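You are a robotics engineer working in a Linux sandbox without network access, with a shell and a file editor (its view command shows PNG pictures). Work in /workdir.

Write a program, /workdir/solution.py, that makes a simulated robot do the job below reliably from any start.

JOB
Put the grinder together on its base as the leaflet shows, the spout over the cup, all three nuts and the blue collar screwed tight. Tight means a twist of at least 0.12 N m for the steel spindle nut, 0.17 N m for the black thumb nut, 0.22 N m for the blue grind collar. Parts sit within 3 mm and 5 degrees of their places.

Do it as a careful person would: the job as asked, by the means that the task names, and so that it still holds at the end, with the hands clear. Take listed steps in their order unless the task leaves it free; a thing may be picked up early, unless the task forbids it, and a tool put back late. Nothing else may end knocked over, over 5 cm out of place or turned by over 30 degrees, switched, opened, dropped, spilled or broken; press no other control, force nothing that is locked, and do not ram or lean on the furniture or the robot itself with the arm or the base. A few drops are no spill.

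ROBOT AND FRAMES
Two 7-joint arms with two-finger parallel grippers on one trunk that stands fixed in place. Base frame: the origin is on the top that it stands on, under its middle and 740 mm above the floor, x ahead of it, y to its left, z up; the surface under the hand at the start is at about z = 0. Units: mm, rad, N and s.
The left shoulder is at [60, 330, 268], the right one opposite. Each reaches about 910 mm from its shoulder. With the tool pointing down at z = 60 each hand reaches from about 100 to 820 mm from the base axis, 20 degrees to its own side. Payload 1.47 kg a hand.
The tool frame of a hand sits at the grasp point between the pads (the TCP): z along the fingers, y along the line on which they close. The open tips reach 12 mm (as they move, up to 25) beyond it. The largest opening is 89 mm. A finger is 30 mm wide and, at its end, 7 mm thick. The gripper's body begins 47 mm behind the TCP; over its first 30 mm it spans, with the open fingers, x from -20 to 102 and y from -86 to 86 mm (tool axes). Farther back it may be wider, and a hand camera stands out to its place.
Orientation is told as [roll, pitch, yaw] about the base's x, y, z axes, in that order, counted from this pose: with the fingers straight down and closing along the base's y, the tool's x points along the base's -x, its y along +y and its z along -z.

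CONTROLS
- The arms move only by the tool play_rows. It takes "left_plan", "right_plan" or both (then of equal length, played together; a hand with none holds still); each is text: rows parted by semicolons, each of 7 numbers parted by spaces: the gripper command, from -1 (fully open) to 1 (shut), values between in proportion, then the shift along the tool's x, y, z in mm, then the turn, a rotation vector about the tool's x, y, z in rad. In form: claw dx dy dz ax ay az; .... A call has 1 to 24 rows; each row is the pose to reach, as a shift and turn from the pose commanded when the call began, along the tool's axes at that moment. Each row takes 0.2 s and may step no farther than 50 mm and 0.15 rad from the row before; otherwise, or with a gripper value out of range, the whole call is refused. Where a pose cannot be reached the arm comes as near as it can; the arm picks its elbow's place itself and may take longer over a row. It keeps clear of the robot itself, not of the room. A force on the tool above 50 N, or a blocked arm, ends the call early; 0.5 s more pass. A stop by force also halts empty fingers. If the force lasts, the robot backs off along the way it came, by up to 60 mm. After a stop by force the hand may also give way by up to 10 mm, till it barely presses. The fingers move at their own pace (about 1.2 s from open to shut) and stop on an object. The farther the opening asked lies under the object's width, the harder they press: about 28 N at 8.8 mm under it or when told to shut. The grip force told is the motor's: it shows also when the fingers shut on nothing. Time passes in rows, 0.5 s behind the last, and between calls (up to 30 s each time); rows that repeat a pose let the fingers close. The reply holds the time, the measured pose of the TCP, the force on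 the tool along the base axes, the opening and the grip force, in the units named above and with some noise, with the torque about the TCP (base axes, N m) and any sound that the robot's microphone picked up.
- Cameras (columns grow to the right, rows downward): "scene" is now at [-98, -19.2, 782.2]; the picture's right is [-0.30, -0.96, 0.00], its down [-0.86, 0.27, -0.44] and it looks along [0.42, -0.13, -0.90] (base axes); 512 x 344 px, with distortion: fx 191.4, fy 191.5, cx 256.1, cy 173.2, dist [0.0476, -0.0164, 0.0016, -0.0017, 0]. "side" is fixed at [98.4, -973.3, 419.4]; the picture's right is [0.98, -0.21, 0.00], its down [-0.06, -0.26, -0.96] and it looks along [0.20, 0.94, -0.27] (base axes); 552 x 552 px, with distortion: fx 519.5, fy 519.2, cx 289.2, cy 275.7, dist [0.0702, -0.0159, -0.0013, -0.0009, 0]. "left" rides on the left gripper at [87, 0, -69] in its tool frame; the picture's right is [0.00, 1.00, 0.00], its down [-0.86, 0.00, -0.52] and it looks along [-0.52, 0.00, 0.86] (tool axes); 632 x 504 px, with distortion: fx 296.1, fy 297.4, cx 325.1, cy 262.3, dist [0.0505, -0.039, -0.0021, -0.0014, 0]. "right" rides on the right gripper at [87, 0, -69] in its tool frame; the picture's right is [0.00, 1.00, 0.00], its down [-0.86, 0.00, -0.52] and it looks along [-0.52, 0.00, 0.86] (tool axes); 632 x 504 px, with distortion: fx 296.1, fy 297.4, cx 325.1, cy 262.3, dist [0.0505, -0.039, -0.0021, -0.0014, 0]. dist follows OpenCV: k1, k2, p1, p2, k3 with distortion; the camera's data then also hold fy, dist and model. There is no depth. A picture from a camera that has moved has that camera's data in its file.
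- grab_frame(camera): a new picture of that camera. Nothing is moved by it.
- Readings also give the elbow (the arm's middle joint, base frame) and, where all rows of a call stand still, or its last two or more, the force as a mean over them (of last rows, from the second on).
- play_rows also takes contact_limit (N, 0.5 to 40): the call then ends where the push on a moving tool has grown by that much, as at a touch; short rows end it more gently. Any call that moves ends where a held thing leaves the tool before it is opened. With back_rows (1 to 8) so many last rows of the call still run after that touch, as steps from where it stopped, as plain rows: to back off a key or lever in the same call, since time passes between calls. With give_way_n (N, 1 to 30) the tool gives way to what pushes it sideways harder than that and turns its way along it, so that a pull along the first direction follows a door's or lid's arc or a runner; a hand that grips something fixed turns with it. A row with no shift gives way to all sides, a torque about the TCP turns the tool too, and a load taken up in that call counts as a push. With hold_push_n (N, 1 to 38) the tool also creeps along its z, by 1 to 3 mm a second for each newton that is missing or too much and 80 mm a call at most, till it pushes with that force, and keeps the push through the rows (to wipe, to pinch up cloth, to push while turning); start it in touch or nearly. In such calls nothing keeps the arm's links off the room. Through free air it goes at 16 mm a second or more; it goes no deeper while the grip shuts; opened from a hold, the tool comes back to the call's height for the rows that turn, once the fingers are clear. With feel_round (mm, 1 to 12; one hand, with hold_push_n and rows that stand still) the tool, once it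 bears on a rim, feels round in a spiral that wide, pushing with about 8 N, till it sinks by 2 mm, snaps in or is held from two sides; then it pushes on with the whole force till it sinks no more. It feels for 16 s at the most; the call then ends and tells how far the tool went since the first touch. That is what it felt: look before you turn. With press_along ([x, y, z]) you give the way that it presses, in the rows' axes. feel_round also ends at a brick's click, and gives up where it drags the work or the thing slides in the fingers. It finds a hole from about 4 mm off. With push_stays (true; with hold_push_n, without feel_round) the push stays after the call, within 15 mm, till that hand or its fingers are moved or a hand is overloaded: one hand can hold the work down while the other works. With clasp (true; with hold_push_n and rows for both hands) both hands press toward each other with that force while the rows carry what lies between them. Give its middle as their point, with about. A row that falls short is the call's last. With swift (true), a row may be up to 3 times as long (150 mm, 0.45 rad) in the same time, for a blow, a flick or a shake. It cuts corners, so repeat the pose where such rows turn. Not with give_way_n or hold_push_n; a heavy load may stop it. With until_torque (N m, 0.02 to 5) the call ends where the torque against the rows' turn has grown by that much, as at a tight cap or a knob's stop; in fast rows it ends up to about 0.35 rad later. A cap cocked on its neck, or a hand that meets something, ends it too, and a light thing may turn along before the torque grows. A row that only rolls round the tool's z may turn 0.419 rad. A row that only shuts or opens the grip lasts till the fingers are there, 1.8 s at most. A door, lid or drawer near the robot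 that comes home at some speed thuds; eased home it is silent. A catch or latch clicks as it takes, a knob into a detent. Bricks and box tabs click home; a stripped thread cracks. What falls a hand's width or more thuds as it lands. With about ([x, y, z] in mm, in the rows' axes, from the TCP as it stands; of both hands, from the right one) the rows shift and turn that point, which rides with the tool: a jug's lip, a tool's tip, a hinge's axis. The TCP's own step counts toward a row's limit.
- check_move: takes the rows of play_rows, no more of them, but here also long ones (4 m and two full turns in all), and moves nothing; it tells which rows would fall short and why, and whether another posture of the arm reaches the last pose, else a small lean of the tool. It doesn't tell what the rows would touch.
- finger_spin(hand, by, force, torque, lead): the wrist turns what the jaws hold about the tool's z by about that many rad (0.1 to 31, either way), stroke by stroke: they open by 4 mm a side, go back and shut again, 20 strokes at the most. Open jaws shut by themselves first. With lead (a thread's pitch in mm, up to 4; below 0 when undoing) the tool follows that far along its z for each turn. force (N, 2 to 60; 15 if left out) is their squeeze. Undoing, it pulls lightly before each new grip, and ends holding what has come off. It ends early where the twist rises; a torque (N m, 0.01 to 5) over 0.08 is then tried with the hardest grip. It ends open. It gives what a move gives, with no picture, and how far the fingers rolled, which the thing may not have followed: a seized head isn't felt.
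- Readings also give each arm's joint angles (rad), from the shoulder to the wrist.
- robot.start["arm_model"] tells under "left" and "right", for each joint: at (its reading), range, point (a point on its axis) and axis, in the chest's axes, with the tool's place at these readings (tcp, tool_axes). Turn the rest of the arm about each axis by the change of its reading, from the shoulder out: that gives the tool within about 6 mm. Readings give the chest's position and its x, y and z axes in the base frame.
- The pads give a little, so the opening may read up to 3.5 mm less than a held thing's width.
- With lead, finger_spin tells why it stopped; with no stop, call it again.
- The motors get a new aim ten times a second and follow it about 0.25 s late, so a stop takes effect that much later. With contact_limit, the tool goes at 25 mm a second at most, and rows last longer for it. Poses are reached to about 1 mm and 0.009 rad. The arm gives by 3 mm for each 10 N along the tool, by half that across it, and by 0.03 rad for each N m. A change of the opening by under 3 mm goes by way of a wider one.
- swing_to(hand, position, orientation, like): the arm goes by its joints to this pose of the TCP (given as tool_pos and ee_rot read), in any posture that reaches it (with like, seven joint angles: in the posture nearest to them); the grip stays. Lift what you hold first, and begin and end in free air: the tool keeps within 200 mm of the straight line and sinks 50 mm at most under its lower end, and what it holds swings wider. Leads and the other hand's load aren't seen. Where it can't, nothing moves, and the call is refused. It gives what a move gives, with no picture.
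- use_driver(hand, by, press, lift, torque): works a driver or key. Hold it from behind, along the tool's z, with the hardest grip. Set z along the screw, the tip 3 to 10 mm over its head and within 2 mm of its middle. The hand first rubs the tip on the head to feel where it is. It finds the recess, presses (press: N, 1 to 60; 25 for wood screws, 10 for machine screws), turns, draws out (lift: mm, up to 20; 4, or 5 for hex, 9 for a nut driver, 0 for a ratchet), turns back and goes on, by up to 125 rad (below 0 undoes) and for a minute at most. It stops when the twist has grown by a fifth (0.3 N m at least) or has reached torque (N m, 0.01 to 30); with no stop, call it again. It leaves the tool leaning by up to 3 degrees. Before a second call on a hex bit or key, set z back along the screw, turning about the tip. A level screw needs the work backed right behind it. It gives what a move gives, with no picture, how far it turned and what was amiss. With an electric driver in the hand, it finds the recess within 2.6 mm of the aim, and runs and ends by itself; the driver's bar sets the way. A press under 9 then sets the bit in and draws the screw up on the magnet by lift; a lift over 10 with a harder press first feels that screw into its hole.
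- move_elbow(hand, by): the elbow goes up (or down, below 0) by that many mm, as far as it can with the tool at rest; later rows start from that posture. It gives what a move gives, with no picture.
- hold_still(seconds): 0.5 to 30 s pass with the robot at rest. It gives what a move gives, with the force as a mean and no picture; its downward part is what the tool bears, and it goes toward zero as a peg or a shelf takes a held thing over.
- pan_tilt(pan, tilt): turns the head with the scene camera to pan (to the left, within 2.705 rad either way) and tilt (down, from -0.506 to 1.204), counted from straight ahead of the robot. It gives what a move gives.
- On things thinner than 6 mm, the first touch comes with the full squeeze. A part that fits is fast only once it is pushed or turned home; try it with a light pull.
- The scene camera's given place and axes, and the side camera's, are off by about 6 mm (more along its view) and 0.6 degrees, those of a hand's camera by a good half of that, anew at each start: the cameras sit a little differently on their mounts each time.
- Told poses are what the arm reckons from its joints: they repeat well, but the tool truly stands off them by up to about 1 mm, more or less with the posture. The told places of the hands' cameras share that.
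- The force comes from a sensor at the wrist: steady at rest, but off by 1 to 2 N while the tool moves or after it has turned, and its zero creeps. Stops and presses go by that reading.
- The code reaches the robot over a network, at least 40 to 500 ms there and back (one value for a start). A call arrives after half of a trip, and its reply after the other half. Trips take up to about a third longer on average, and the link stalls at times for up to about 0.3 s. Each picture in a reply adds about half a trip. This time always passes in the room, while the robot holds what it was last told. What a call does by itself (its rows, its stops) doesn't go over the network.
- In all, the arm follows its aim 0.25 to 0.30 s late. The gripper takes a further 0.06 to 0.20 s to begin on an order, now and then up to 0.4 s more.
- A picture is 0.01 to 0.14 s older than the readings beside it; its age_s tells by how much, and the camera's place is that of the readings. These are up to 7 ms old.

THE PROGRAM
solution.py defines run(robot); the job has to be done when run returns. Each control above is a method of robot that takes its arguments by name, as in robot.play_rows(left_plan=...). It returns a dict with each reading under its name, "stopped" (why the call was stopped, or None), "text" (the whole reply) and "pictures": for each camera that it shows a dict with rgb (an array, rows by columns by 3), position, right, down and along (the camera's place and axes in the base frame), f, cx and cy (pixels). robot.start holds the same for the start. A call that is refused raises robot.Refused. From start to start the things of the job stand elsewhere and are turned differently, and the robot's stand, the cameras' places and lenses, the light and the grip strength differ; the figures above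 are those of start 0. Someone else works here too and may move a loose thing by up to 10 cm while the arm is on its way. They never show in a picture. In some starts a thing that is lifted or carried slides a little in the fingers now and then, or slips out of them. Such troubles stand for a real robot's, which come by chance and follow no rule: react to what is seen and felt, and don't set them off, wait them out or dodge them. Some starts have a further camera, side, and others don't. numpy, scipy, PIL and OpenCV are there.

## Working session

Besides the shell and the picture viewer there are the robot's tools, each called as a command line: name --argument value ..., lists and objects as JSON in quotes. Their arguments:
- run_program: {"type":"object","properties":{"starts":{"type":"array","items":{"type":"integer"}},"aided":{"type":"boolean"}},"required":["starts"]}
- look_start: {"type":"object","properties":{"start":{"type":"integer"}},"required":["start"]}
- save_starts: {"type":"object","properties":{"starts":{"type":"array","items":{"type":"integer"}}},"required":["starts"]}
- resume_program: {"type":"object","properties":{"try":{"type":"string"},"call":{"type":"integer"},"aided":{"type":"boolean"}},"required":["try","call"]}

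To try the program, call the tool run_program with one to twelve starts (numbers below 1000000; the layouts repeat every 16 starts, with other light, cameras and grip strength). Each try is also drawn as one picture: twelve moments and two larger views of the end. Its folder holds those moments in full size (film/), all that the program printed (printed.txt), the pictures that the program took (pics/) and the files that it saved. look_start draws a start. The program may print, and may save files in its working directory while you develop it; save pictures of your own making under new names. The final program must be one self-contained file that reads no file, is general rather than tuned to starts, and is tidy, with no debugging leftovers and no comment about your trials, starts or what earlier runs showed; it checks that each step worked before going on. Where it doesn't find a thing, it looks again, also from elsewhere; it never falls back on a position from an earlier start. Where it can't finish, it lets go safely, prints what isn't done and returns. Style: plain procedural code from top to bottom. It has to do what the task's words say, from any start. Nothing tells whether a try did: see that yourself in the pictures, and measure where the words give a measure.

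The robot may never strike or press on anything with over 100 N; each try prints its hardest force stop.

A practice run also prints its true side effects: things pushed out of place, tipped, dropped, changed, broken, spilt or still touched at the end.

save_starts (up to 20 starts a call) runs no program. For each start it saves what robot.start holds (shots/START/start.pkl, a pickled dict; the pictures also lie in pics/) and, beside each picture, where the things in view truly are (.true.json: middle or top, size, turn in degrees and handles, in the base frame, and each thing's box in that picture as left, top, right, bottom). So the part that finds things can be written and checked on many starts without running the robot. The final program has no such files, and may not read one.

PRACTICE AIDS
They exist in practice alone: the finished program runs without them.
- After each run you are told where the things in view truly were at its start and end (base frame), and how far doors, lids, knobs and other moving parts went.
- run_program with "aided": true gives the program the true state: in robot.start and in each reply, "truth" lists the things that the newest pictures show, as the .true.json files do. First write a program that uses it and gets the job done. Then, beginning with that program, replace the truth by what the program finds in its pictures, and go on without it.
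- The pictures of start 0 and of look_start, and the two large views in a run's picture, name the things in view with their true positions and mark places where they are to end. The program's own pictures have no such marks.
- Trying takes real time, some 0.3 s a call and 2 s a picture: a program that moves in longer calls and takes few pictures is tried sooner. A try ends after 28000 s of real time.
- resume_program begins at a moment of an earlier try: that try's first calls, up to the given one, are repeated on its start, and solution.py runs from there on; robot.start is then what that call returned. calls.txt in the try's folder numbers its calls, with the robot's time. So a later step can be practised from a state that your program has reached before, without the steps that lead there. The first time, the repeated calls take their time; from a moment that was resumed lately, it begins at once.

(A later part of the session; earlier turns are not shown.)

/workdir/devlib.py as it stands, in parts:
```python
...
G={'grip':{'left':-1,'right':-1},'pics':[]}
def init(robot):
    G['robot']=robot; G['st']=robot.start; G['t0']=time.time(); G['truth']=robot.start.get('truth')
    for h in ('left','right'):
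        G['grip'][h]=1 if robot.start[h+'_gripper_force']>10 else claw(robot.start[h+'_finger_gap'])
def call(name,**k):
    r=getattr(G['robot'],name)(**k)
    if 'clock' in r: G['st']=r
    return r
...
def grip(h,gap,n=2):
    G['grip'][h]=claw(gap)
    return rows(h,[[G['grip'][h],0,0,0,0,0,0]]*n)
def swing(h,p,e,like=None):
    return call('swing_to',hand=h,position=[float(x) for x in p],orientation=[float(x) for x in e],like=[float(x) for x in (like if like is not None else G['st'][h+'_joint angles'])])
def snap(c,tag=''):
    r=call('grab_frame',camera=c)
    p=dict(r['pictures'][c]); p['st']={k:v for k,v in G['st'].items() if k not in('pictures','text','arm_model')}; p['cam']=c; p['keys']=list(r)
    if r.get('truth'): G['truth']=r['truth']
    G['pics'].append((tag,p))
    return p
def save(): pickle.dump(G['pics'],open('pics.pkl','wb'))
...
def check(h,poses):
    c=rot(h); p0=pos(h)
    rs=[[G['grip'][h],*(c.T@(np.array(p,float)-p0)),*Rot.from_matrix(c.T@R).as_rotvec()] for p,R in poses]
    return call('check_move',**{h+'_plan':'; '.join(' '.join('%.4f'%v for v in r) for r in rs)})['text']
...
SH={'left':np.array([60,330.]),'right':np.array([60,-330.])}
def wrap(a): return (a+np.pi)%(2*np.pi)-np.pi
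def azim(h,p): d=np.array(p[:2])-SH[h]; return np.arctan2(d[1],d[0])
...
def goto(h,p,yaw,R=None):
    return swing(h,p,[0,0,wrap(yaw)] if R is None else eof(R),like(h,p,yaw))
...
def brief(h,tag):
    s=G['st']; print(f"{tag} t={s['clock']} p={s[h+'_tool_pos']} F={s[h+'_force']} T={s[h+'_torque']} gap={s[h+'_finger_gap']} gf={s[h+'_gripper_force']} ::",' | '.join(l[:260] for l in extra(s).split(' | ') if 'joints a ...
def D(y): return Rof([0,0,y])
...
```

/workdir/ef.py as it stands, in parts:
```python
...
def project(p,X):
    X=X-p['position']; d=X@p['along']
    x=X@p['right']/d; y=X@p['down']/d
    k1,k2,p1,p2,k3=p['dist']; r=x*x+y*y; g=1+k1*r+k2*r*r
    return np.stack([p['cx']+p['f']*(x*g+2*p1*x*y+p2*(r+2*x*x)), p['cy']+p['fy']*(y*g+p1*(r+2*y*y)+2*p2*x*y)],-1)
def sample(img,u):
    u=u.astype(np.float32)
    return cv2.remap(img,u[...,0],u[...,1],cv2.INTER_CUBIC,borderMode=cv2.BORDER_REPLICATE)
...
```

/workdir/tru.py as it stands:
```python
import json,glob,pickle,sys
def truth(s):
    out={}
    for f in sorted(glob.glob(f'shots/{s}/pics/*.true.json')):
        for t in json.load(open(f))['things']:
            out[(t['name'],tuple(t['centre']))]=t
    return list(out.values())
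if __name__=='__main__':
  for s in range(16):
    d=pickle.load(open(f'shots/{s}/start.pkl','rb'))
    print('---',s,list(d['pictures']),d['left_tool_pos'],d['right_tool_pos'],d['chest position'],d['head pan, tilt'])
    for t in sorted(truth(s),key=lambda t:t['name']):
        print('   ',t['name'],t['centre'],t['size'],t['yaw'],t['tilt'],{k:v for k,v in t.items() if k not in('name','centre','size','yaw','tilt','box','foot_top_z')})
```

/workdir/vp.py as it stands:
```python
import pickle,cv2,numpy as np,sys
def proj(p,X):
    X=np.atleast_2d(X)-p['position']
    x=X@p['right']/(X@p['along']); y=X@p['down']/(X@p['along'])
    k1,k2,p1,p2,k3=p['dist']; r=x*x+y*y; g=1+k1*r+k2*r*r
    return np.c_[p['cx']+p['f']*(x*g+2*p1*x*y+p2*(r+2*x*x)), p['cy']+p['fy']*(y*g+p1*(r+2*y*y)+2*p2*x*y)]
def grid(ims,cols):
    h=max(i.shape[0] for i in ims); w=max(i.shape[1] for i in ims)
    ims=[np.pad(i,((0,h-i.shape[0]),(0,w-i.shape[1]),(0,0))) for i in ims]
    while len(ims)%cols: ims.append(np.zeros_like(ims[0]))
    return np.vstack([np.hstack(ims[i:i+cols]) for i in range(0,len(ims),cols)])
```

View /workdir/v/a.png

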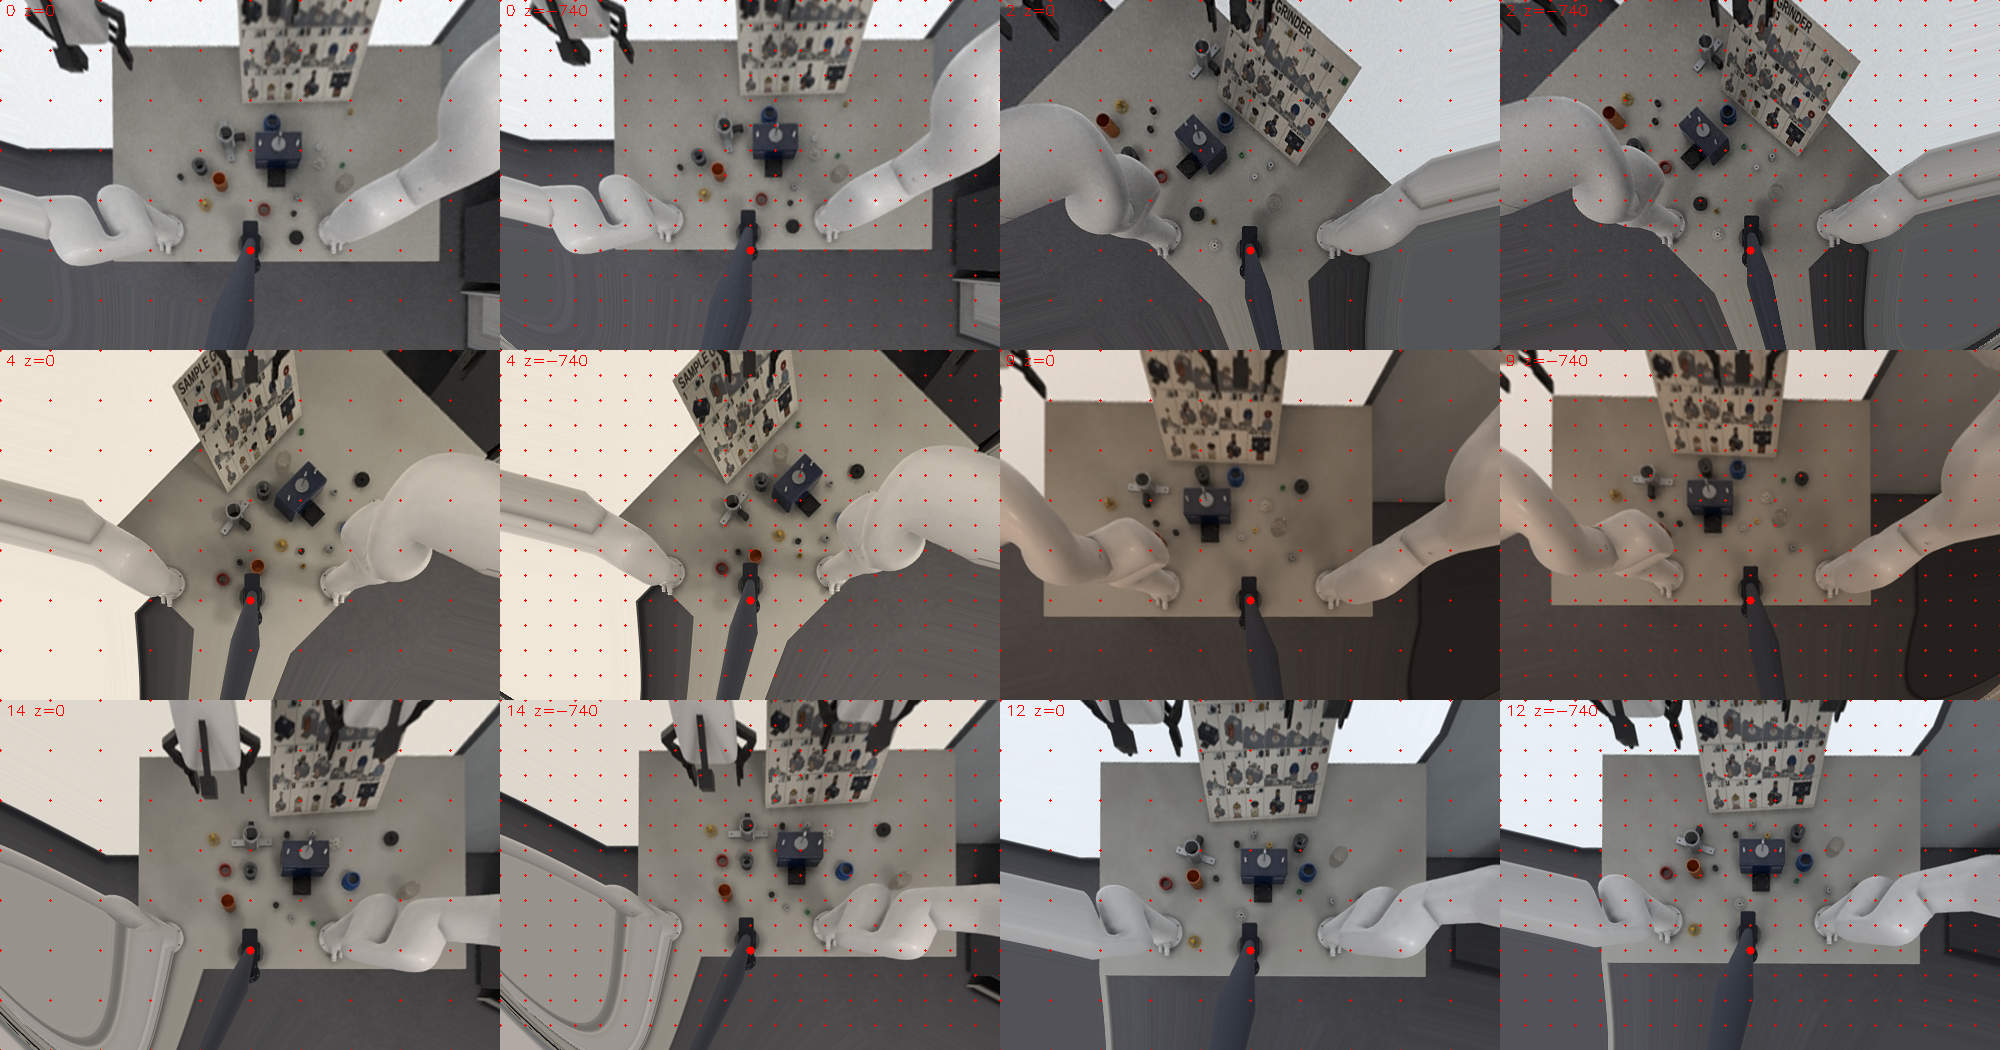

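```bash
cd /workdir; python - <<'EOF'
from tru import truth
for s in (2,4): print([t for t in truth(s)])
EOF
```

```text
[{'name': 'copper grounds cup', 'centre': [470.0, 535.0, 29.0], 'size': [52.0, 52.0, 58.0], 'yaw': 163.0, 'tilt': 0, 'foot_top_z': [0.0, 58.0], 'box': [210, 401, 253, 463]}, {'name': 'brass bush', 'centre': [114.0, 140.0, 4.0], 'size': [20.0, 20.0, 8.0], 'yaw': 144.0, 'tilt': 0, 'foot_top_z': [0.0, 8.0], 'box': [395, 272, 405, 281]}, {'name': 'white sweeper wheel', 'centre': [21.0, 135.0, 5.0], 'size': [46.0, 46.0, 10.0], 'yaw': 99.0, 'tilt': 0, 'foot_top_z': [0.0, 10.0], 'box': [431, 264, 446, 279]}, {'name': 'cone burr', 'centre': [332.0, -84.0, 9.0], 'size': [32.0, 32.0, 18.0], 'yaw': 59.0, 'tilt': 0, 'foot_top_z': [0.0, 18.0], 'box': [269, 228, 283, 239]}, {'name': 'green feed worm', 'centre': [375.0, 29.0, 6.0], 'size': [21.0, 21.0, 12.0], 'yaw': 157.0, 'tilt': 0, 'foot_top_z': [0.0, 12.0]}, {'name': 'burr housing', 'centre': [729.0, 158.0, 28.0], 'size': [158.0, 102.0, 56.0], 'yaw': -41.0, 'tilt': 0, 'foot_top_z': [0.0, 56.0], 'box': [30, 279, 104, 331]}, {'name': 'grey ring burr', 'centre': [359.0, 455.0, 19.0], 'size': [57.0, 57.0, 38.0], 'yaw': 80.0, 'tilt': 0, 'foot_top_z': [0.0, 38.0], 'box': [286, 365, 326, 409]}, {'name': 'red throat seal', 'centre': [289.0, 345.0, 8.0], 'size': [49.0, 49.0, 16.0], 'yaw': 114.0, 'tilt': 0, 'foot_top_z': [0.0, 16.0], 'box': [321, 331, 351, 355]}, {'name': 'clear bean hopper', 'centre': [175.0, -95.0, 34.0], 'size': [58.0, 58.0, 68.0], 'yaw': -163.0, 'tilt': 0, 'foot_top_z': [0.0, 68.0], 'box': [331, 199, 356, 233]}, {'name': 'yellow finger guard', 'centre': [567.0, 502.0, 13.0], 'size': [50.0, 50.0, 25.0], 'yaw': -87.0, 'tilt': 0, 'foot_top_z': [0.0, 25.0], 'box': [139, 421, 178, 453]}, {'name': 'black hopper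 lid', 'centre': [143.0, 204.0, 13.0], 'size': [58.0, 58.0, 25.0], 'yaw': 128.0, 'tilt': 0, 'foot_top_z': [0.0, 25.0], 'box': [380, 283, 411, 303]}, {'name': 'steel spindle nut', 'centre': [289.0, -21.0, 7.0], 'size': [21.0, 21.0, 13.0], 'yaw': -3.0, 'tilt': 0, 'foot_top_z': [0.0, 13.0], 'box': [295, 240, 305, 249]}, {'name': 'black thumb nut', 'centre': [546.0, 375.0, 8.0], 'size': [24.0, 24.0, 15.0], 'yaw': 130.0, 'tilt': 0, 'foot_top_z': [0.0, 15.0], 'box': [168, 363, 184, 379]}, {'name': 'black thumb nut', 'centre': [473.0, 386.0, 8.0], 'size': [24.0, 24.0, 15.0], 'yaw': -122.0, 'tilt': 0, 'foot_top_z': [0.0, 15.0], 'box': [216, 363, 233, 379]}, {'name': 'blue grind collar', 'centre': [499.0, 92.0, 16.0], 'size': [68.0, 68.0, 32.0], 'yaw': -58.0, 'tilt': 0, 'foot_top_z': [0.0, 32.0], 'box': [186, 260, 220, 290]}, {'name': 'leaflet', 'centre': [546.0, -95.0, 133.0], 'size': [420.0, 193.0, 265.0], 'yaw': -131.0, 'tilt': 0, 'foot_top_z': [0.0, 265.0], 'box': [61, 96, 269, 294]}]
[{'name': 'copper grounds cup', 'centre': [112.0, -20.0, 29.0], 'size': [52.0, 52.0, 58.0], 'yaw': -94.0, 'tilt': 0, 'foot_top_z': [0.0, 58.0], 'box': [270, 290, 291, 319]}, {'name': 'brass bush', 'centre': [127.0, -200.0, 4.0], 'size': [20.0, 20.0, 8.0], 'yaw': -108.0, 'tilt': 0, 'foot_top_z': [0.0, 8.0], 'box': [227, 331, 236, 337]}, {'name': 'white sweeper wheel', 'centre': [366.0, -487.0, 5.0], 'size': [46.0, 46.0, 10.0], 'yaw': 32.0, 'tilt': 0, 'foot_top_z': [0.0, 10.0], 'box': [175, 412, 208, 434]}, {'name': 'cone burr', 'centre': [192.0, -304.0, 9.0], 'size': [32.0, 32.0, 18.0], 'yaw': 60.0, 'tilt': 0, 'foot_top_z': [0.0, 18.0], 'box': [205, 346, 222, 359]}, {'name': 'green feed worm', 'centre': [652.0, -193.0, 6.0], 'size': [21.0, 21.0, 12.0], 'yaw': -132.0, 'tilt': 0, 'foot_top_z': [0.0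, 12.0], 'box': [465, 403, 480, 417]}, {'name': 'burr housing', 'centre': [305.0, 51.0, 28.0], 'size': [158.0, 102.0, 56.0], 'yaw': -38.0, 'tilt': 0, 'foot_top_z': [0.0, 56.0], 'box': [354, 299, 385, 328]}, {'name': 'grey ring burr', 'centre': [410.0, -43.0, 19.0], 'size': [57.0, 57.0, 38.0], 'yaw': -91.0, 'tilt': 0, 'foot_top_z': [0.0, 38.0], 'box': [366, 325, 395, 351]}, {'name': 'red throat seal', 'centre': [74.0, 116.0, 8.0], 'size': [49.0, 49.0, 16.0], 'yaw': 155.0, 'tilt': 0, 'foot_top_z': [0.0, 16.0], 'box': [295, 295, 313, 304]}, {'name': 'clear bean hopper', 'centre': [498.0, -115.0, 34.0], 'size': [58.0, 58.0, 68.0], 'yaw': 43.0, 'tilt': 0, 'foot_top_z': [0.0, 68.0], 'box': [387, 328, 421, 373]}, {'name': 'yellow finger guard', 'centre': [209.0, -115.0, 13.0], 'size': [50.0, 50.0, 25.0], 'yaw': -65.0, 'tilt': 0, 'foot_top_z': [0.0, 25.0], 'box': [273, 322, 295, 338]}, {'name': 'black hopper lid', 'centre': [461.0, -428.0, 13.0], 'size': [58.0, 58.0, 25.0], 'yaw': 177.0, 'tilt': 0, 'foot_top_z': [0.0, 25.0], 'box': [248, 412, 290, 442]}, {'name': 'steel spindle nut', 'centre': [412.0, -322.0, 7.0], 'size': [21.0, 21.0, 13.0], 'yaw': 21.0, 'tilt': 0, 'foot_top_z': [0.0, 13.0], 'box': [286, 384, 300, 396]}, {'name': 'black thumb nut', 'centre': [142.0, 49.0, 8.0], 'size': [24.0, 24.0, 15.0], 'yaw': 53.0, 'tilt': 0, 'foot_top_z': [0.0, 15.0], 'box': [302, 305, 312, 313]}, {'name': 'black thumb nut', 'centre': [183.0, -192.0, 8.0], 'size': [24.0, 24.0, 15.0], 'yaw': 106.0, 'tilt': 0, 'foot_top_z': [0.0, 15.0], 'box': [246, 332, 257, 342]}, {'name': 'blue grind collar', 'centre': [268.0, -379.0, 16.0], 'size': [68.0, 68.0, 32.0], 'yaw': 165.0, 'tilt': 0, 'foot_top_z': [0.0, 32.0], 'box': [187, 357, 228, 389]}, {'name': 'leaflet', 'centre': [635.0, 21.0, 133.0], 'size':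 [420.0, 193.0, 265.0], 'yaw': -44.0, 'tilt': 0, 'foot_top_z': [0.0, 265.0], 'box': [415, 211, 579, 432]}]
```

```bash
cd /workdir; cat > t_base.py <<'EOF'
from ef import *
import pickle,os,time
from vp import grid
CELL=3.
def mesh(x0,x1,y0,y1,cell): return np.stack(np.meshgrid(np.arange(x0,x1,cell),np.arange(y0,y1,cell),indexing='ij'),-1)
def lift(xy,z): return np.concatenate([xy,np.broadcast_to(z,xy.shape[:-1])[...,None]],-1)
def unit(a): return np.array([np.cos(a),np.sin(a)])
def find_base(p):
    xy=mesh(0,750,-600,600,CELL); img=p['rgb'].astype(np.float32)
    top,foot=[sample(img,project(p,lift(xy,z))) for z in(78,15)]
    white=np.median(foot[:170,100:300].reshape(-1,3),0)
    def navy(c):
        c=c/white; return np.clip((c[...,2]-c[...,0])/(c.sum(-1)+.3)/.07,0,1)*(c[...,1]<.75)
    m=np.minimum(navy(top),navy(foot))-.4
    k=mesh(-120,121,-120,121,CELL); best=(-1,)
    for a in np.arange(0,np.pi,.04):
        out=np.maximum(abs(k@unit(a))-50,abs(k@unit(a+np.pi/2))-85)
        ker=(out<0)*1.-(out>=0)*(out<12)
        s=cv2.filter2D(m,-1,(ker/(out<0).sum()).astype(np.float32)); i=np.unravel_index(s.argmax(),s.shape)
        best=max(best,(s[i],a,*xy[i]))
    s,a,x,y=best
    k=mesh(75,110,-25,26,5).reshape(-1,2)
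    def dark(a): return np.median(sample(img,project(p,lift((np.array([x,y])-k[:,:1]*unit(a)+k[:,1:]*unit(a+np.pi/2))[None],10)))/white)
    d=[dark(a),dark(a+np.pi)]
    if d[1]<d[0]: a-=np.pi
    return s,x,y,np.degrees(a),d,m
if __name__=='__main__':
  ims=[]
  for s in sorted(int(x) for x in os.listdir('shots')):
    p=pickle.load(open(f'shots/{s}/start.pkl','rb'))['pictures']['scene']; t=time.time()
    r=find_base(p); print(s,np.round(r[:4],2),np.round(r[4],2),round(time.time()-t,2)); ims.append(np.dstack([((r[5]+.4)*255).astype('uint8')[::-1,::-1]]*3))
  cv2.imwrite('v/a.png',grid(ims,5))
EOF
python t_base.py
```

```text
0 [   0.43  363.   -102.      2.29] [0.24 0.54] 0.53
1 [   0.48  342.   -105.      2.29] [0.22 0.63] 0.53
2 [  0.37 387.   183.   -44.78] [0.66 0.24] 0.55
3 [  0.44 348.   201.     2.29] [0.24 0.56] 0.52
4 [   0.39  396.   -186.     43.54] [0.24 0.74] 0.53
5 [  0.45 348.   -99.     2.29] [0.26 0.57] 0.55
6 [  0.47 345.   -99.     0.  ] [0.26 0.53] 0.53
7 [  0.45 327.   -99.     2.29] [0.25 0.51] 0.54
8 [   0.47  351.   -105.      2.29] [0.24 0.58] 0.56
9 [  0.41 342.   159.     0.  ] [0.23 0.54] 0.56
10 [  0.46 339.     3.     2.29] [0.25 0.57] 0.53
11 [   0.44  342.   -192.      0.  ] [0.21 0.45] 0.53
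12 [  0.47 306.   -51.     0.  ] [0.25 0.63] 0.54
13 [  0.46 342.   -96.     2.29] [0.23 0.65] 0.5
14 [   0.42  333.   -204.      2.29] [0.21 0.49] 0.56
15 [   0.48  327.   -105.      2.29] [0.24 0.56] 0.54
18 [  0.33 372.   171.   -44.78] [0.67 0.25] 0.5
30 [   0.46  369.   -207.      0.  ] [0.21 0.47] 0.5
46 [   0.41  348.   -189.      2.29] [0.22 0.49] 0.49
```

View /workdir/v/a.png

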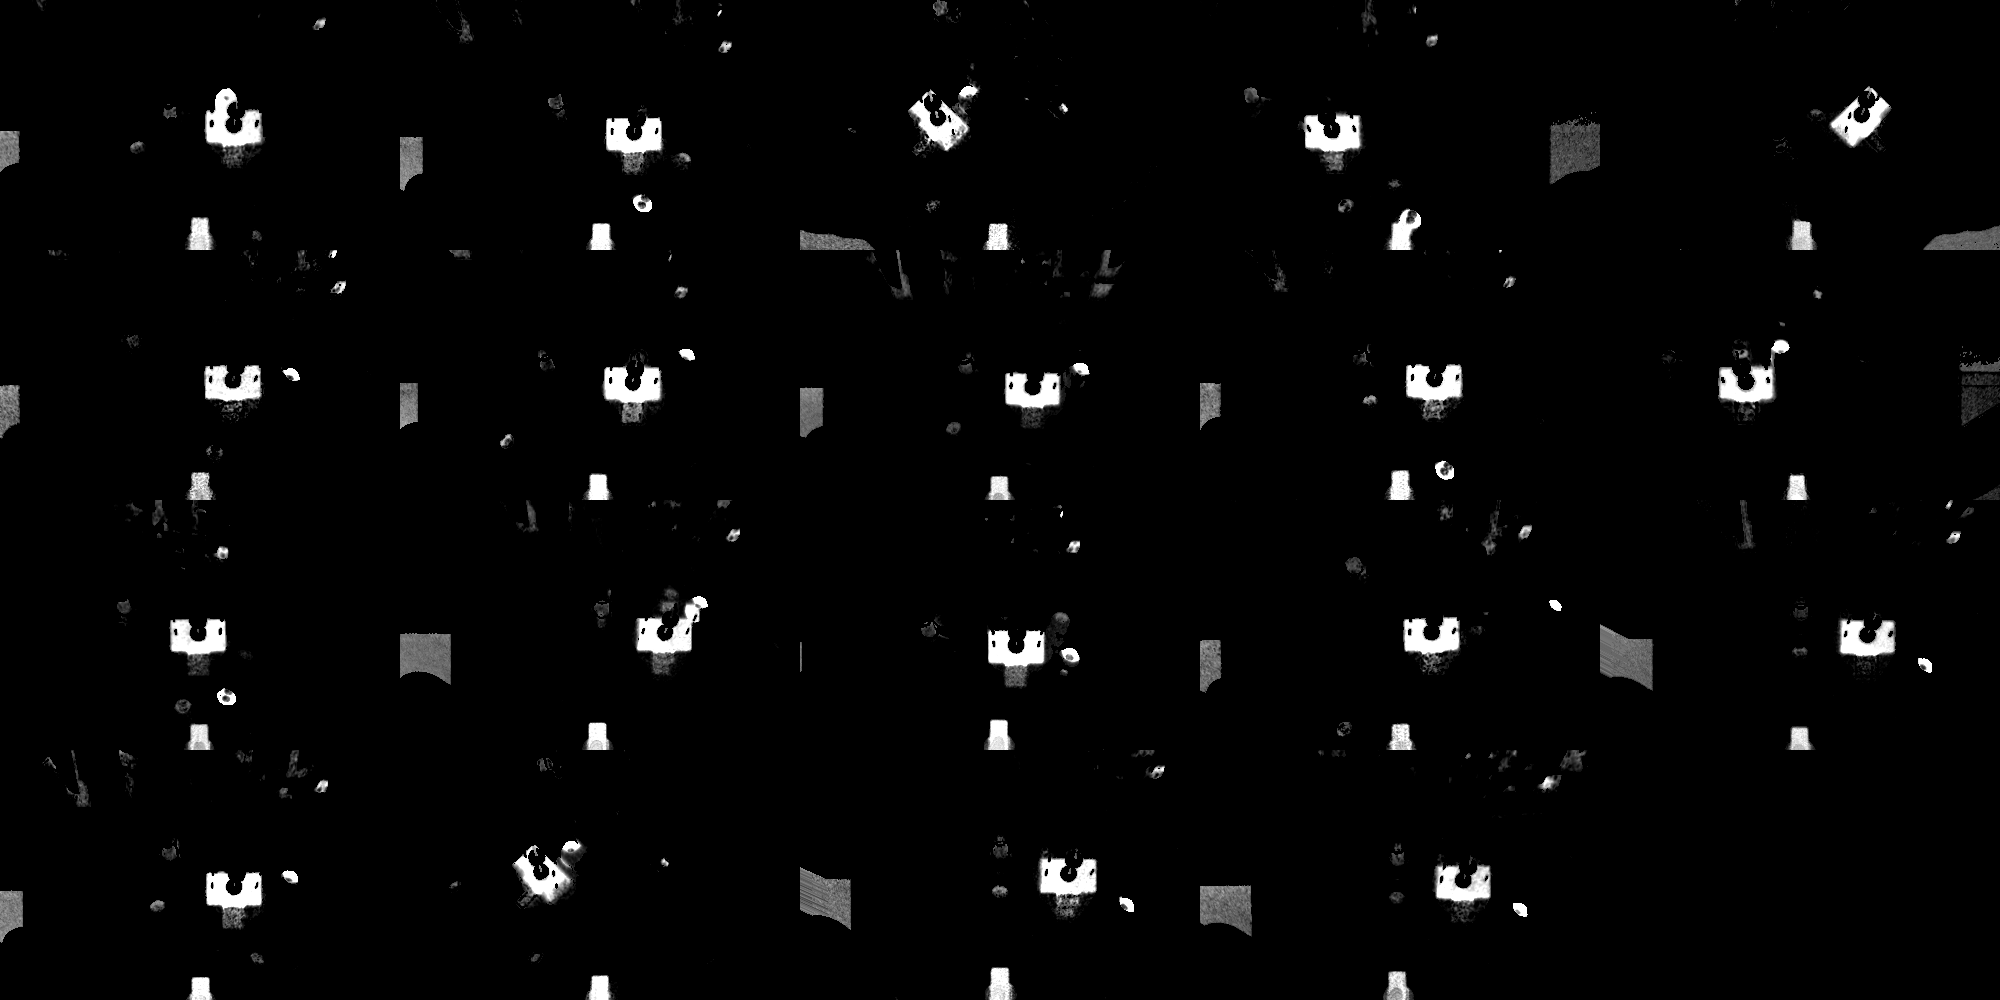

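```bash
cd /workdir; sed -n '/^CELL/,/return s,x,y/p' t_base.py > exp.py; cat >> exp.py <<'EOF'
def tilted(yaw,t): return D(yaw)@Rot.from_rotvec([0,t,0]).as_matrix()
def polar(h,az,r): s=1 if h=='right' else -1; return SH[h]+r*unit(s*az)
def view(h,az,r,z=330,t=.3):
    p=polar(h,np.radians(az),r); yaw=azim(h,p)+np.pi
    try: goto(h,[*p,z],yaw,tilted(yaw,t)); return True
    except Exception as e: print('refused',h,az,r,e)
def short(t): return ' | '.join(l[:230] for l in t.split('\n'))
def run(robot):
    init(robot)
    s,x,y,a,_,_=find_base(robot.start['pictures']['scene']); b=np.array([x,y]); back=unit(np.radians(a)); print(s,x,y,a)
    G['pics'].append(('scene',robot.start['pictures']['scene']))
    ok=lambda h,az,r:(polar(h,np.radians(az),r+63)-b)@back<390
    home={h:next(az for az in(-35,-60,-90) if ok(h,az,300)) for h in SH}
    for h in SH: view(h,home[h],300); snap(h,'survey')
    for h in SH:
        for az,r in((10,500),(50,340)):
            while not ok(h,az,r): r-=20
            if view(h,az,r): snap(h,'survey'); brief(h,'view')
        view(h,home[h],300)
    print('rt',time.time()-G['t0'],time.time())
    if y>190 and abs(a)<20:
        call('pan_tilt',pan=-1.4,tilt=.7); call('pan_tilt',pan=1.4,tilt=.7)
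    if y<-160 and abs(a)<20:
        h='left'; grip(h,40)
        for r in(170,140,120,104):
          for rel in(0,1.2,-1.2):
            p=polar(h,0.,r); yaw=np.pi+rel
            for j5 in(2.9,-2.9):
                try:
                    swing(h,[*p,110],[0,0,wrap(yaw)],[0,-.3,0,2.7,j5,-.4,wrap(rel+np.pi)])
                    print(r,rel,j5,'q',G['st'][h+'_joint angles'],G['st']['clock'],short(check(h,[([*p,26],D(yaw))])))
                    break
                except Exception as e: print(r,rel,j5,'refused',e)
        view(h,home[h],300)
        goto(h,[300,-50,260],azim(h,[300,-50])+np.pi)
        for paz in(-35,-90):
            view('right',paz,300)
            for p in((197,-354),(157,-292),(117,-244),(177,-308),(110,-223),(89,-141),(32,-178),(63,-164),(210,-340)):
                yaw=azim(h,p)+np.pi
                for rel in (0,1.5,-1.5):
                    print(paz,p,rel,short(check(h,[([*p,200],D(yaw+rel)),([*p,26],D(yaw+rel))])))
    print('rt',time.time()-G['t0'],time.time())
    save()
EOF
cat devlib.py exp.py > solution.py; (for i in $(seq 60); do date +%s; ls runs | tail -4 | tr '\n' ' '; for d in runs/01[1-9]*; do echo -n "$(ls $d/pics 2>/dev/null| wc -l) "; done; echo; sleep 10; done > v/top.txt 2>&1 &) 
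```

```text
(no output)
```

run_program --starts '[14,3,2,4]' --aided true

```text
start 14: the program ran to its end; ended at 61 s after 97 calls; force stops 0; side effects: none; picture: runs/012_start14/film.png
truly, at the start (base frame, mm): copper grounds cup middle [188.0, 84.0, 29.0], turned 144.0 degrees; brass bush middle [55.0, -403.0, 4.0], turned 151.0 degrees; white sweeper wheel middle [435.0, -332.0, 5.0], turned 81.0 degrees; cone burr middle [465.0, -241.0, 9.0], turned 31.0 degrees; green feed worm middle [117.0, -244.0, 6.0], turned -91.0 degrees; burr housing middle [458.0, -2.0, 28.0], turned 91.0 degrees; grey ring burr middle [315.0, 2.0, 19.0], turned -44.0 degrees; red throat seal middle [326.0, 101.0, 8.0], turned -162.0 degrees; clear bean hopper middle [228.0, -588.0, 34.0], turned 16.0 degrees; yellow finger guard middle [453.0, 148.0, 13.0], turned -171.0 degrees; black hopper lid middle [451.0, -550.0, 13.0], turned 38.0 degrees; steel spindle nut middle [134.0, -159.0, 7.0], turned 79.0 degrees; black thumb nut middle [467.0, -141.0, 8.0], turned -74.0 degrees; black thumb nut middle [189.0, -98.0, 8.0], turned -23.0 degrees; blue grind collar middle [282.0, -391.0, 16.0], turned 151.0 degrees; grinder base middle [315.0, -200.0, 72.0], turned -90.0 degrees
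truly, at the end (base frame, mm): copper grounds cup middle [188.0, 84.0, 29.0], turned 144.0 degrees; brass bush middle [55.0, -403.0, 4.0], turned 151.0 degrees; white sweeper wheel middle [435.0, -332.0, 5.0], turned 81.0 degrees; cone burr middle [465.0, -241.0, 9.0], turned 31.0 degrees; green feed worm middle [117.0, -244.0, 6.0], turned -91.0 degrees; burr housing middle [458.0, -2.0, 28.0], turned 91.0 degrees; grey ring burr middle [315.0, 2.0, 19.0], turned -44.0 degrees; red throat seal middle [326.0, 101.0, 8.0], turned -162.0 degrees; clear bean hopper middle [228.0, -588.0, 34.0], turned 16.0 degrees; yellow finger guard middle [453.0, 148.0, 13.0], turned -171.0 degrees; black hopper lid middle [451.0, -550.0, 13.0], turned 38.0 degrees; steel spindle nut middle [134.0, -159.0, 7.0], turned 79.0 degrees; black thumb nut middle [467.0, -141.0, 8.0], turned -74.0 degrees; black thumb nut middle [189.0, -98.0, 8.0], turned -23.0 degrees; blue grind collar middle [282.0, -391.0, 16.0], turned 151.0 degrees; grinder base middle [315.0, -200.0, 72.0], turned -90.0 degrees
 rad; another posture of the arm reaches the last pose)
-90 (89, -141) 1.5 left hand would fall short: row 1, 2 (row 1: the arm would meet the other arm; short by 97.0 mm and 0.401 rad; another posture of the arm reaches the last pose)
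-90 (89, -141) -1.5 left hand would fall short: row 1, 2 (row 1: the arm would meet the other arm; short by 131.0 mm and 1.1 rad; another posture of the arm reaches the last pose)
-90 (32, -178) 0 left hand would fall short: row 1, 2 (row 1: the arm would meet the other arm; short by 170.0 mm and 0.349 rad; no clear posture reaches the last pose from here; it does with the tool turned by [-0.192, -0.175, 0.0] rad about the 
-90 (32, -178) 1.5 left hand would fall short: row 1, 2 (row 1: the arm would meet the other arm; short by 166.0 mm and 0.489 rad; no clear posture reaches the last pose from here; it does with the tool turned by [-0.035, -0.262, 0.0] rad about the 
-90 (32, -178) -1.5 left hand would fall short: row 1, 2 (row 1: the arm would meet the other arm; short by 194.0 mm and 1.361 rad; no clear posture reaches the last pose from here; it does with the tool turned by [-0.262, 0.0, 0.0] rad about the bas
-90 (63, -164) 0 left hand would fall short: row 1, 2 (row 1: the arm would meet the other arm; short by 133.0 mm and 0.279 rad; no clear posture reaches the last pose from here; it does with the tool turned by [-0.192, -0.192, 0.0] rad about the 
-90 (63, -164) 1.5 left hand would fall short: row 1, 2 (row 1: the arm would meet the other arm; short by 131.0 mm and 0.454 rad; another posture of the arm reaches the last pose)
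-90 (63, -164) -1.5 left hand would fall short: row 1, 2 (row 1: the arm would meet the other arm; short by 163.0 mm and 1.239 rad; another posture of the arm reaches the last pose)
-90 (210, -340) 0 left hand would fall short: row 1, 2 (row 1: the arm would meet the other arm; short by 120.0 mm and 0.14 rad; no clear posture reaches the last pose from here; it does with the tool turned by [-0.227, 0.14, 0.0] rad about the bas
-90 (210, -340) 1.5 left hand would fall short: row 1, 2 (row 1: the arm would meet the other arm; short by 105.0 mm and 0.401 rad; no clear posture reaches the last pose from here; it does with the tool turned by [-0.209, 0.157, 0.0] rad about the b
-90 (210, -340) -1.5 left hand would fall short: row 1, 2 (row 1: the arm would meet the other arm; short by 147.0 mm and 0.873 rad; no clear posture reaches the last pose from here)
rt 117.34398365020752 1797988478.1558714

start 3: the program ran to its end; ended at 30 s after 16 calls; force stops 0; side effects: none; picture: runs/012_start3/film.png
truly, at the start (base frame, mm): copper grounds cup middle [148.0, 594.0, 29.0], turned -58.0 degrees; brass bush middle [71.0, 226.0, 4.0], turned -111.0 degrees; white sweeper wheel middle [259.0, -243.0, 5.0], turned 29.0 degrees; cone burr middle [418.0, 334.0, 9.0], turned -68.0 degrees; green feed worm middle [290.0, -129.0, 6.0], turned 171.0 degrees; burr housing middle [450.0, 455.0, 28.0], turned -94.0 degrees; grey ring burr middle [134.0, 166.0, 19.0], turned 167.0 degrees; red throat seal middle [184.0, 315.0, 8.0], turned -78.0 degrees; clear bean hopper middle [97.0, 58.0, 34.0], turned 29.0 degrees; yellow finger guard middle [251.0, 418.0, 13.0], turned -80.0 degrees; black hopper lid middle [209.0, 16.0, 13.0], turned 118.0 degrees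; steel spindle nut middle [333.0, 63.0, 7.0], turned -119.0 degrees; black thumb nut middle [169.0, 99.0, 8.0], turned -74.0 degrees; black thumb nut middle [296.0, 356.0, 8.0], turned -51.0 degrees; blue grind collar middle [101.0, -36.0, 16.0], turned -173.0 degrees; grinder base middle [315.0, 200.0, 72.0], turned -90.0 degrees
truly, at the end (base frame, mm): copper grounds cup middle [148.0, 594.0, 29.0], turned -58.0 degrees; brass bush middle [71.0, 226.0, 4.0], turned -111.0 degrees; white sweeper wheel middle [259.0, -243.0, 5.0], turned 29.0 degrees; cone burr middle [418.0, 334.0, 9.0], turned -68.0 degrees; green feed worm middle [290.0, -129.0, 6.0], turned 171.0 degrees; burr housing middle [450.0, 455.0, 28.0], turned -94.0 degrees; grey ring burr middle [134.0, 166.0, 19.0], turned 167.0 degrees; red throat seal middle [184.0, 315.0, 8.0], turned -78.0 degrees; clear bean hopper middle [97.0, 58.0, 34.0], turned 29.0 degrees; yellow finger guard middle [251.0, 418.0, 13.0], turned -80.0 degrees; black hopper lid middle [209.0, 16.0, 13.0], turned 118.0 degrees; steel spindle nut middle [333.0, 63.0, 7.0], turned -119.0 degrees; black thumb nut middle [169.0, 99.0, 8.0], turned -74.0 degrees; black thumb nut middle [296.0, 356.0, 8.0], turned -51.0 degrees; blue grind collar middle [101.0, -36.0, 16.0], turned -173.0 degrees; grinder base middle [315.0, 200.0, 72.0], turned -90.0 degrees
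0.43788055 348.0 201.0 2.291831180523293
view t=11.1 p=[551.5, 243.8, 330.4] F=[0.0, -0.3, -0.1] T=[0.01, 0.02, 0.03] gap=88.9 gf=0.0 :: 
view t=14.1 p=[278.8, 69.9, 329.5] F=[0.1, -0.5, -0.1] T=[0.04, 0.04, 0.02] gap=88.9 gf=0.0 :: 
view t=19.0 p=[552.6, -242.3, 329.8] F=[3.7, 0.2, -0.1] T=[-0.05, 0.51, 0.02] gap=88.9 gf=0.0 :: 
view t=21.1 p=[277.6, -70.2, 329.5] F=[3.0, 0.0, 0.0] T=[-0.02, 0.41, 0.09] gap=88.9 gf=0.1 :: 
rt 34.15668225288391 1797988393.8307111
rt 39.8652560710907 1797988399.5392852

start 2: the program ran to its end; ended at 19 s after 14 calls; force stops 2, the hardest at 50 N; side effects: none; picture: runs/012_start2/film.png
truly, at the start (base frame, mm): copper grounds cup middle [470.0, 535.0, 29.0], turned 163.0 degrees; brass bush middle [114.0, 140.0, 4.0], turned 144.0 degrees; white sweeper wheel middle [21.0, 135.0, 5.0], turned 99.0 degrees; cone burr middle [332.0, -84.0, 9.0], turned 59.0 degrees; green feed worm middle [375.0, 29.0, 6.0], turned 157.0 degrees; burr housing middle [729.0, 158.0, 28.0], turned -41.0 degrees; grey ring burr middle [359.0, 455.0, 19.0], turned 80.0 degrees; red throat seal middle [289.0, 345.0, 8.0], turned 114.0 degrees; clear bean hopper middle [175.0, -95.0, 34.0], turned -163.0 degrees; yellow finger guard middle [567.0, 502.0, 13.0], turned -87.0 degrees; black hopper lid middle [143.0, 204.0, 13.0], turned 128.0 degrees; steel spindle nut middle [289.0, -21.0, 7.0], turned -3.0 degrees; black thumb nut middle [546.0, 375.0, 8.0], turned 130.0 degrees; black thumb nut middle [473.0, 386.0, 8.0], turned -122.0 degrees; blue grind collar middle [499.0, 92.0, 16.0], turned -58.0 degrees; leaflet middle [546.0, -95.0, 133.0], turned -131.0 degrees
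truly, at the end (base frame, mm): copper grounds cup middle [470.0, 535.0, 29.0], turned 163.0 degrees; brass bush middle [114.0, 140.0, 4.0], turned 144.0 degrees; white sweeper wheel middle [21.0, 135.0, 5.0], turned 99.0 degrees; cone burr middle [332.0, -84.0, 9.0], turned 59.0 degrees; green feed worm middle [375.0, 29.0, 6.0], turned 157.0 degrees; burr housing middle [729.0, 158.0, 28.0], turned -41.0 degrees; grey ring burr middle [359.0, 455.0, 19.0], turned 80.0 degrees; red throat seal middle [289.0, 345.0, 8.0], turned 114.0 degrees; clear bean hopper middle [175.0, -95.0, 34.0], turned -163.0 degrees; yellow finger guard middle [567.0, 502.0, 13.0], turned -87.0 degrees; black hopper lid middle [143.0, 204.0, 13.0], turned 128.0 degrees; steel spindle nut middle [289.0, -21.0, 7.0], turned -3.0 degrees; black thumb nut middle [546.0, 375.0, 8.0], turned 130.0 degrees; black thumb nut middle [473.0, 386.0, 8.0], turned -122.0 degrees; blue grind collar middle [499.0, 92.0, 16.0], turned -58.0 degrees; grinder base middle [364.0, 202.0, 72.0], turned -135.0 degrees
0.3690997 387.0 183.0 -44.781960349125725
view t=8.4 p=[552.3, 241.9, 329.7] F=[-1.3, -1.4, -1.3] T=[0.19, -0.25, 0.06] gap=88.9 gf=0.0 :: stops so far: 1, the hardest at 50 N
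view t=10.3 p=[278.2, 69.2, 330.4] F=[-1.3, -1.4, -1.1] T=[0.18, -0.22, 0.08] gap=88.9 gf=0.0 :: stops so far: 1, the hardest at 50 N
view t=14.9 p=[433.5, -263.7, 329.8] F=[-5.3, 2.7, 5.2] T=[-0.44, -0.57, -0.12] gap=88.9 gf=0.1 :: stops so far: 1, the hardest at 50 N
view t=16.6 p=[277.9, -69.1, 329.6] F=[-4.7, 2.0, 4.8] T=[-0.47, -0.57, -0.18] gap=88.9 gf=0.1 :: stops so far: 1, the hardest at 50 N
rt 29.03603172302246 1797988390.7777486
rt 29.03607487678528 1797988390.7777889

start 4: the program ran to its end; ended at 20 s after 14 calls; force stops 2, the hardest at 52 N; side effects: none; picture: runs/012_start4/film.png
truly, at the start (base frame, mm): copper grounds cup middle [112.0, -20.0, 29.0], turned -94.0 degrees; brass bush middle [127.0, -200.0, 4.0], turned -108.0 degrees; white sweeper wheel middle [366.0, -487.0, 5.0], turned 32.0 degrees; cone burr middle [192.0, -304.0, 9.0], turned 60.0 degrees; green feed worm middle [652.0, -193.0, 6.0], turned -132.0 degrees; burr housing middle [305.0, 51.0, 28.0], turned -38.0 degrees; grey ring burr middle [410.0, -43.0, 19.0], turned -91.0 degrees; red throat seal middle [74.0, 116.0, 8.0], turned 155.0 degrees; clear bean hopper middle [498.0, -115.0, 34.0], turned 43.0 degrees; yellow finger guard middle [209.0, -115.0, 13.0], turned -65.0 degrees; black hopper lid middle [461.0, -428.0, 13.0], turned 177.0 degrees; steel spindle nut middle [412.0, -322.0, 7.0], turned 21.0 degrees; black thumb nut middle [142.0, 49.0, 8.0], turned 53.0 degrees; black thumb nut middle [183.0, -192.0, 8.0], turned 106.0 degrees; blue grind collar middle [268.0, -379.0, 16.0], turned 165.0 degrees; leaflet middle [635.0, 21.0, 133.0], turned -44.0 degrees
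truly, at the end (base frame, mm): copper grounds cup middle [112.0, -20.0, 29.0], turned -94.0 degrees; brass bush middle [127.0, -200.0, 4.0], turned -108.0 degrees; white sweeper wheel middle [366.0, -487.0, 5.0], turned 32.0 degrees; cone burr middle [192.0, -304.0, 9.0], turned 60.0 degrees; green feed worm middle [652.0, -193.0, 6.0], turned -132.0 degrees; burr housing middle [305.0, 51.0, 28.0], turned -38.0 degrees; grey ring burr middle [410.0, -43.0, 19.0], turned -91.0 degrees; red throat seal middle [74.0, 116.0, 8.0], turned 155.0 degrees; clear bean hopper middle [498.0, -115.0, 34.0], turned 43.0 degrees; yellow finger guard middle [209.0, -115.0, 13.0], turned -65.0 degrees; black hopper lid middle [461.0, -428.0, 13.0], turned 177.0 degrees; steel spindle nut middle [412.0, -322.0, 7.0], turned 21.0 degrees; black thumb nut middle [142.0, 49.0, 8.0], turned 53.0 degrees; black thumb nut middle [183.0, -192.0, 8.0], turned 106.0 degrees; blue grind collar middle [268.0, -379.0, 16.0], turned 165.0 degrees; grinder base middle [364.0, -201.0, 72.0], turned -45.0 degrees
0.38719803 396.0 -186.0 43.54479242994257
view t=9.3 p=[453.7, 260.7, 329.6] F=[2.6, 1.0, -1.1] T=[-0.12, 0.36, -0.1] gap=89.0 gf=0.0 :: stops so far: 1, the hardest at 50 N
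view t=11.0 p=[278.1, 69.6, 329.8] F=[2.5, 1.0, -0.8] T=[-0.14, 0.37, -0.14] gap=89.0 gf=0.2 :: stops so far: 1, the hardest at 50 N
view t=15.1 p=[552.3, -241.7, 329.2] F=[-0.4, 0.0, -0.1] T=[-0.03, -0.16, -0.16] gap=89.0 gf=0.0 :: stops so far: 2, the hardest at 52 N
view t=16.9 p=[277.7, -69.8, 329.8] F=[-0.4, -0.4, 0.2] T=[0.01, -0.13, -0.14] gap=89.0 gf=0.0 :: stops so far: 2, the hardest at 52 N
rt 30.300516605377197 1797988392.10079
rt 30.300565719604492 1797988392.1008372
```

```bash
cd /workdir; cat v/top.txt | paste - - | head -70; grep -H '^rt' runs/01[1-4]*/printed.txt
```

```text
1797988327	007_start8 008_start8 009_start8 010_start8 0 
1797988337	007_start8 008_start8 009_start8 010_start8 0 
1797988347	007_start8 008_start8 009_start8 010_start8 0 
1797988357	007_start8 008_start8 009_start8 010_start8 0 
1797988367	012_start14 012_start2 012_start3 012_start4 10 10 10 10 
1797988377	012_start14 012_start2 012_start3 012_start4 14 14 14 14 
1797988388	012_start14 012_start2 012_start3 012_start4 20 18 18 18 
1797988398	012_start14 012_start2 012_start3 012_start4 20 20 20 20 
1797988408	012_start14 012_start2 012_start3 012_start4 20 20 20 20 
1797988418	012_start14 012_start2 012_start3 012_start4 20 20 20 20 
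1797988428	012_start14 012_start2 012_start3 012_start4 20 20 20 20 
1797988438	012_start14 012_start2 012_start3 012_start4 20 20 20 20 
1797988448	012_start14 012_start2 012_start3 012_start4 20 20 20 20 
1797988458	012_start14 012_start2 012_start3 012_start4 20 20 20 20 
1797988468	012_start14 012_start2 012_start3 012_start4 20 20 20 20 
1797988478	012_start14 012_start2 012_start3 012_start4 20 20 20 20 
1797988488	012_start14 012_start2 012_start3 012_start4 20 20 20 20 
runs/012_start14/printed.txt:rt 29.21899676322937 1797988390.0308857
runs/012_start14/printed.txt:rt 117.34398365020752 1797988478.1558714
runs/012_start2/printed.txt:rt 29.03603172302246 1797988390.7777486
runs/012_start2/printed.txt:rt 29.03607487678528 1797988390.7777889
runs/012_start3/printed.txt:rt 34.15668225288391 1797988393.8307111
runs/012_start3/printed.txt:rt 39.8652560710907 1797988399.5392852
runs/012_start4/printed.txt:rt 30.300516605377197 1797988392.10079
runs/012_start4/printed.txt:rt 30.300565719604492 1797988392.1008372
```

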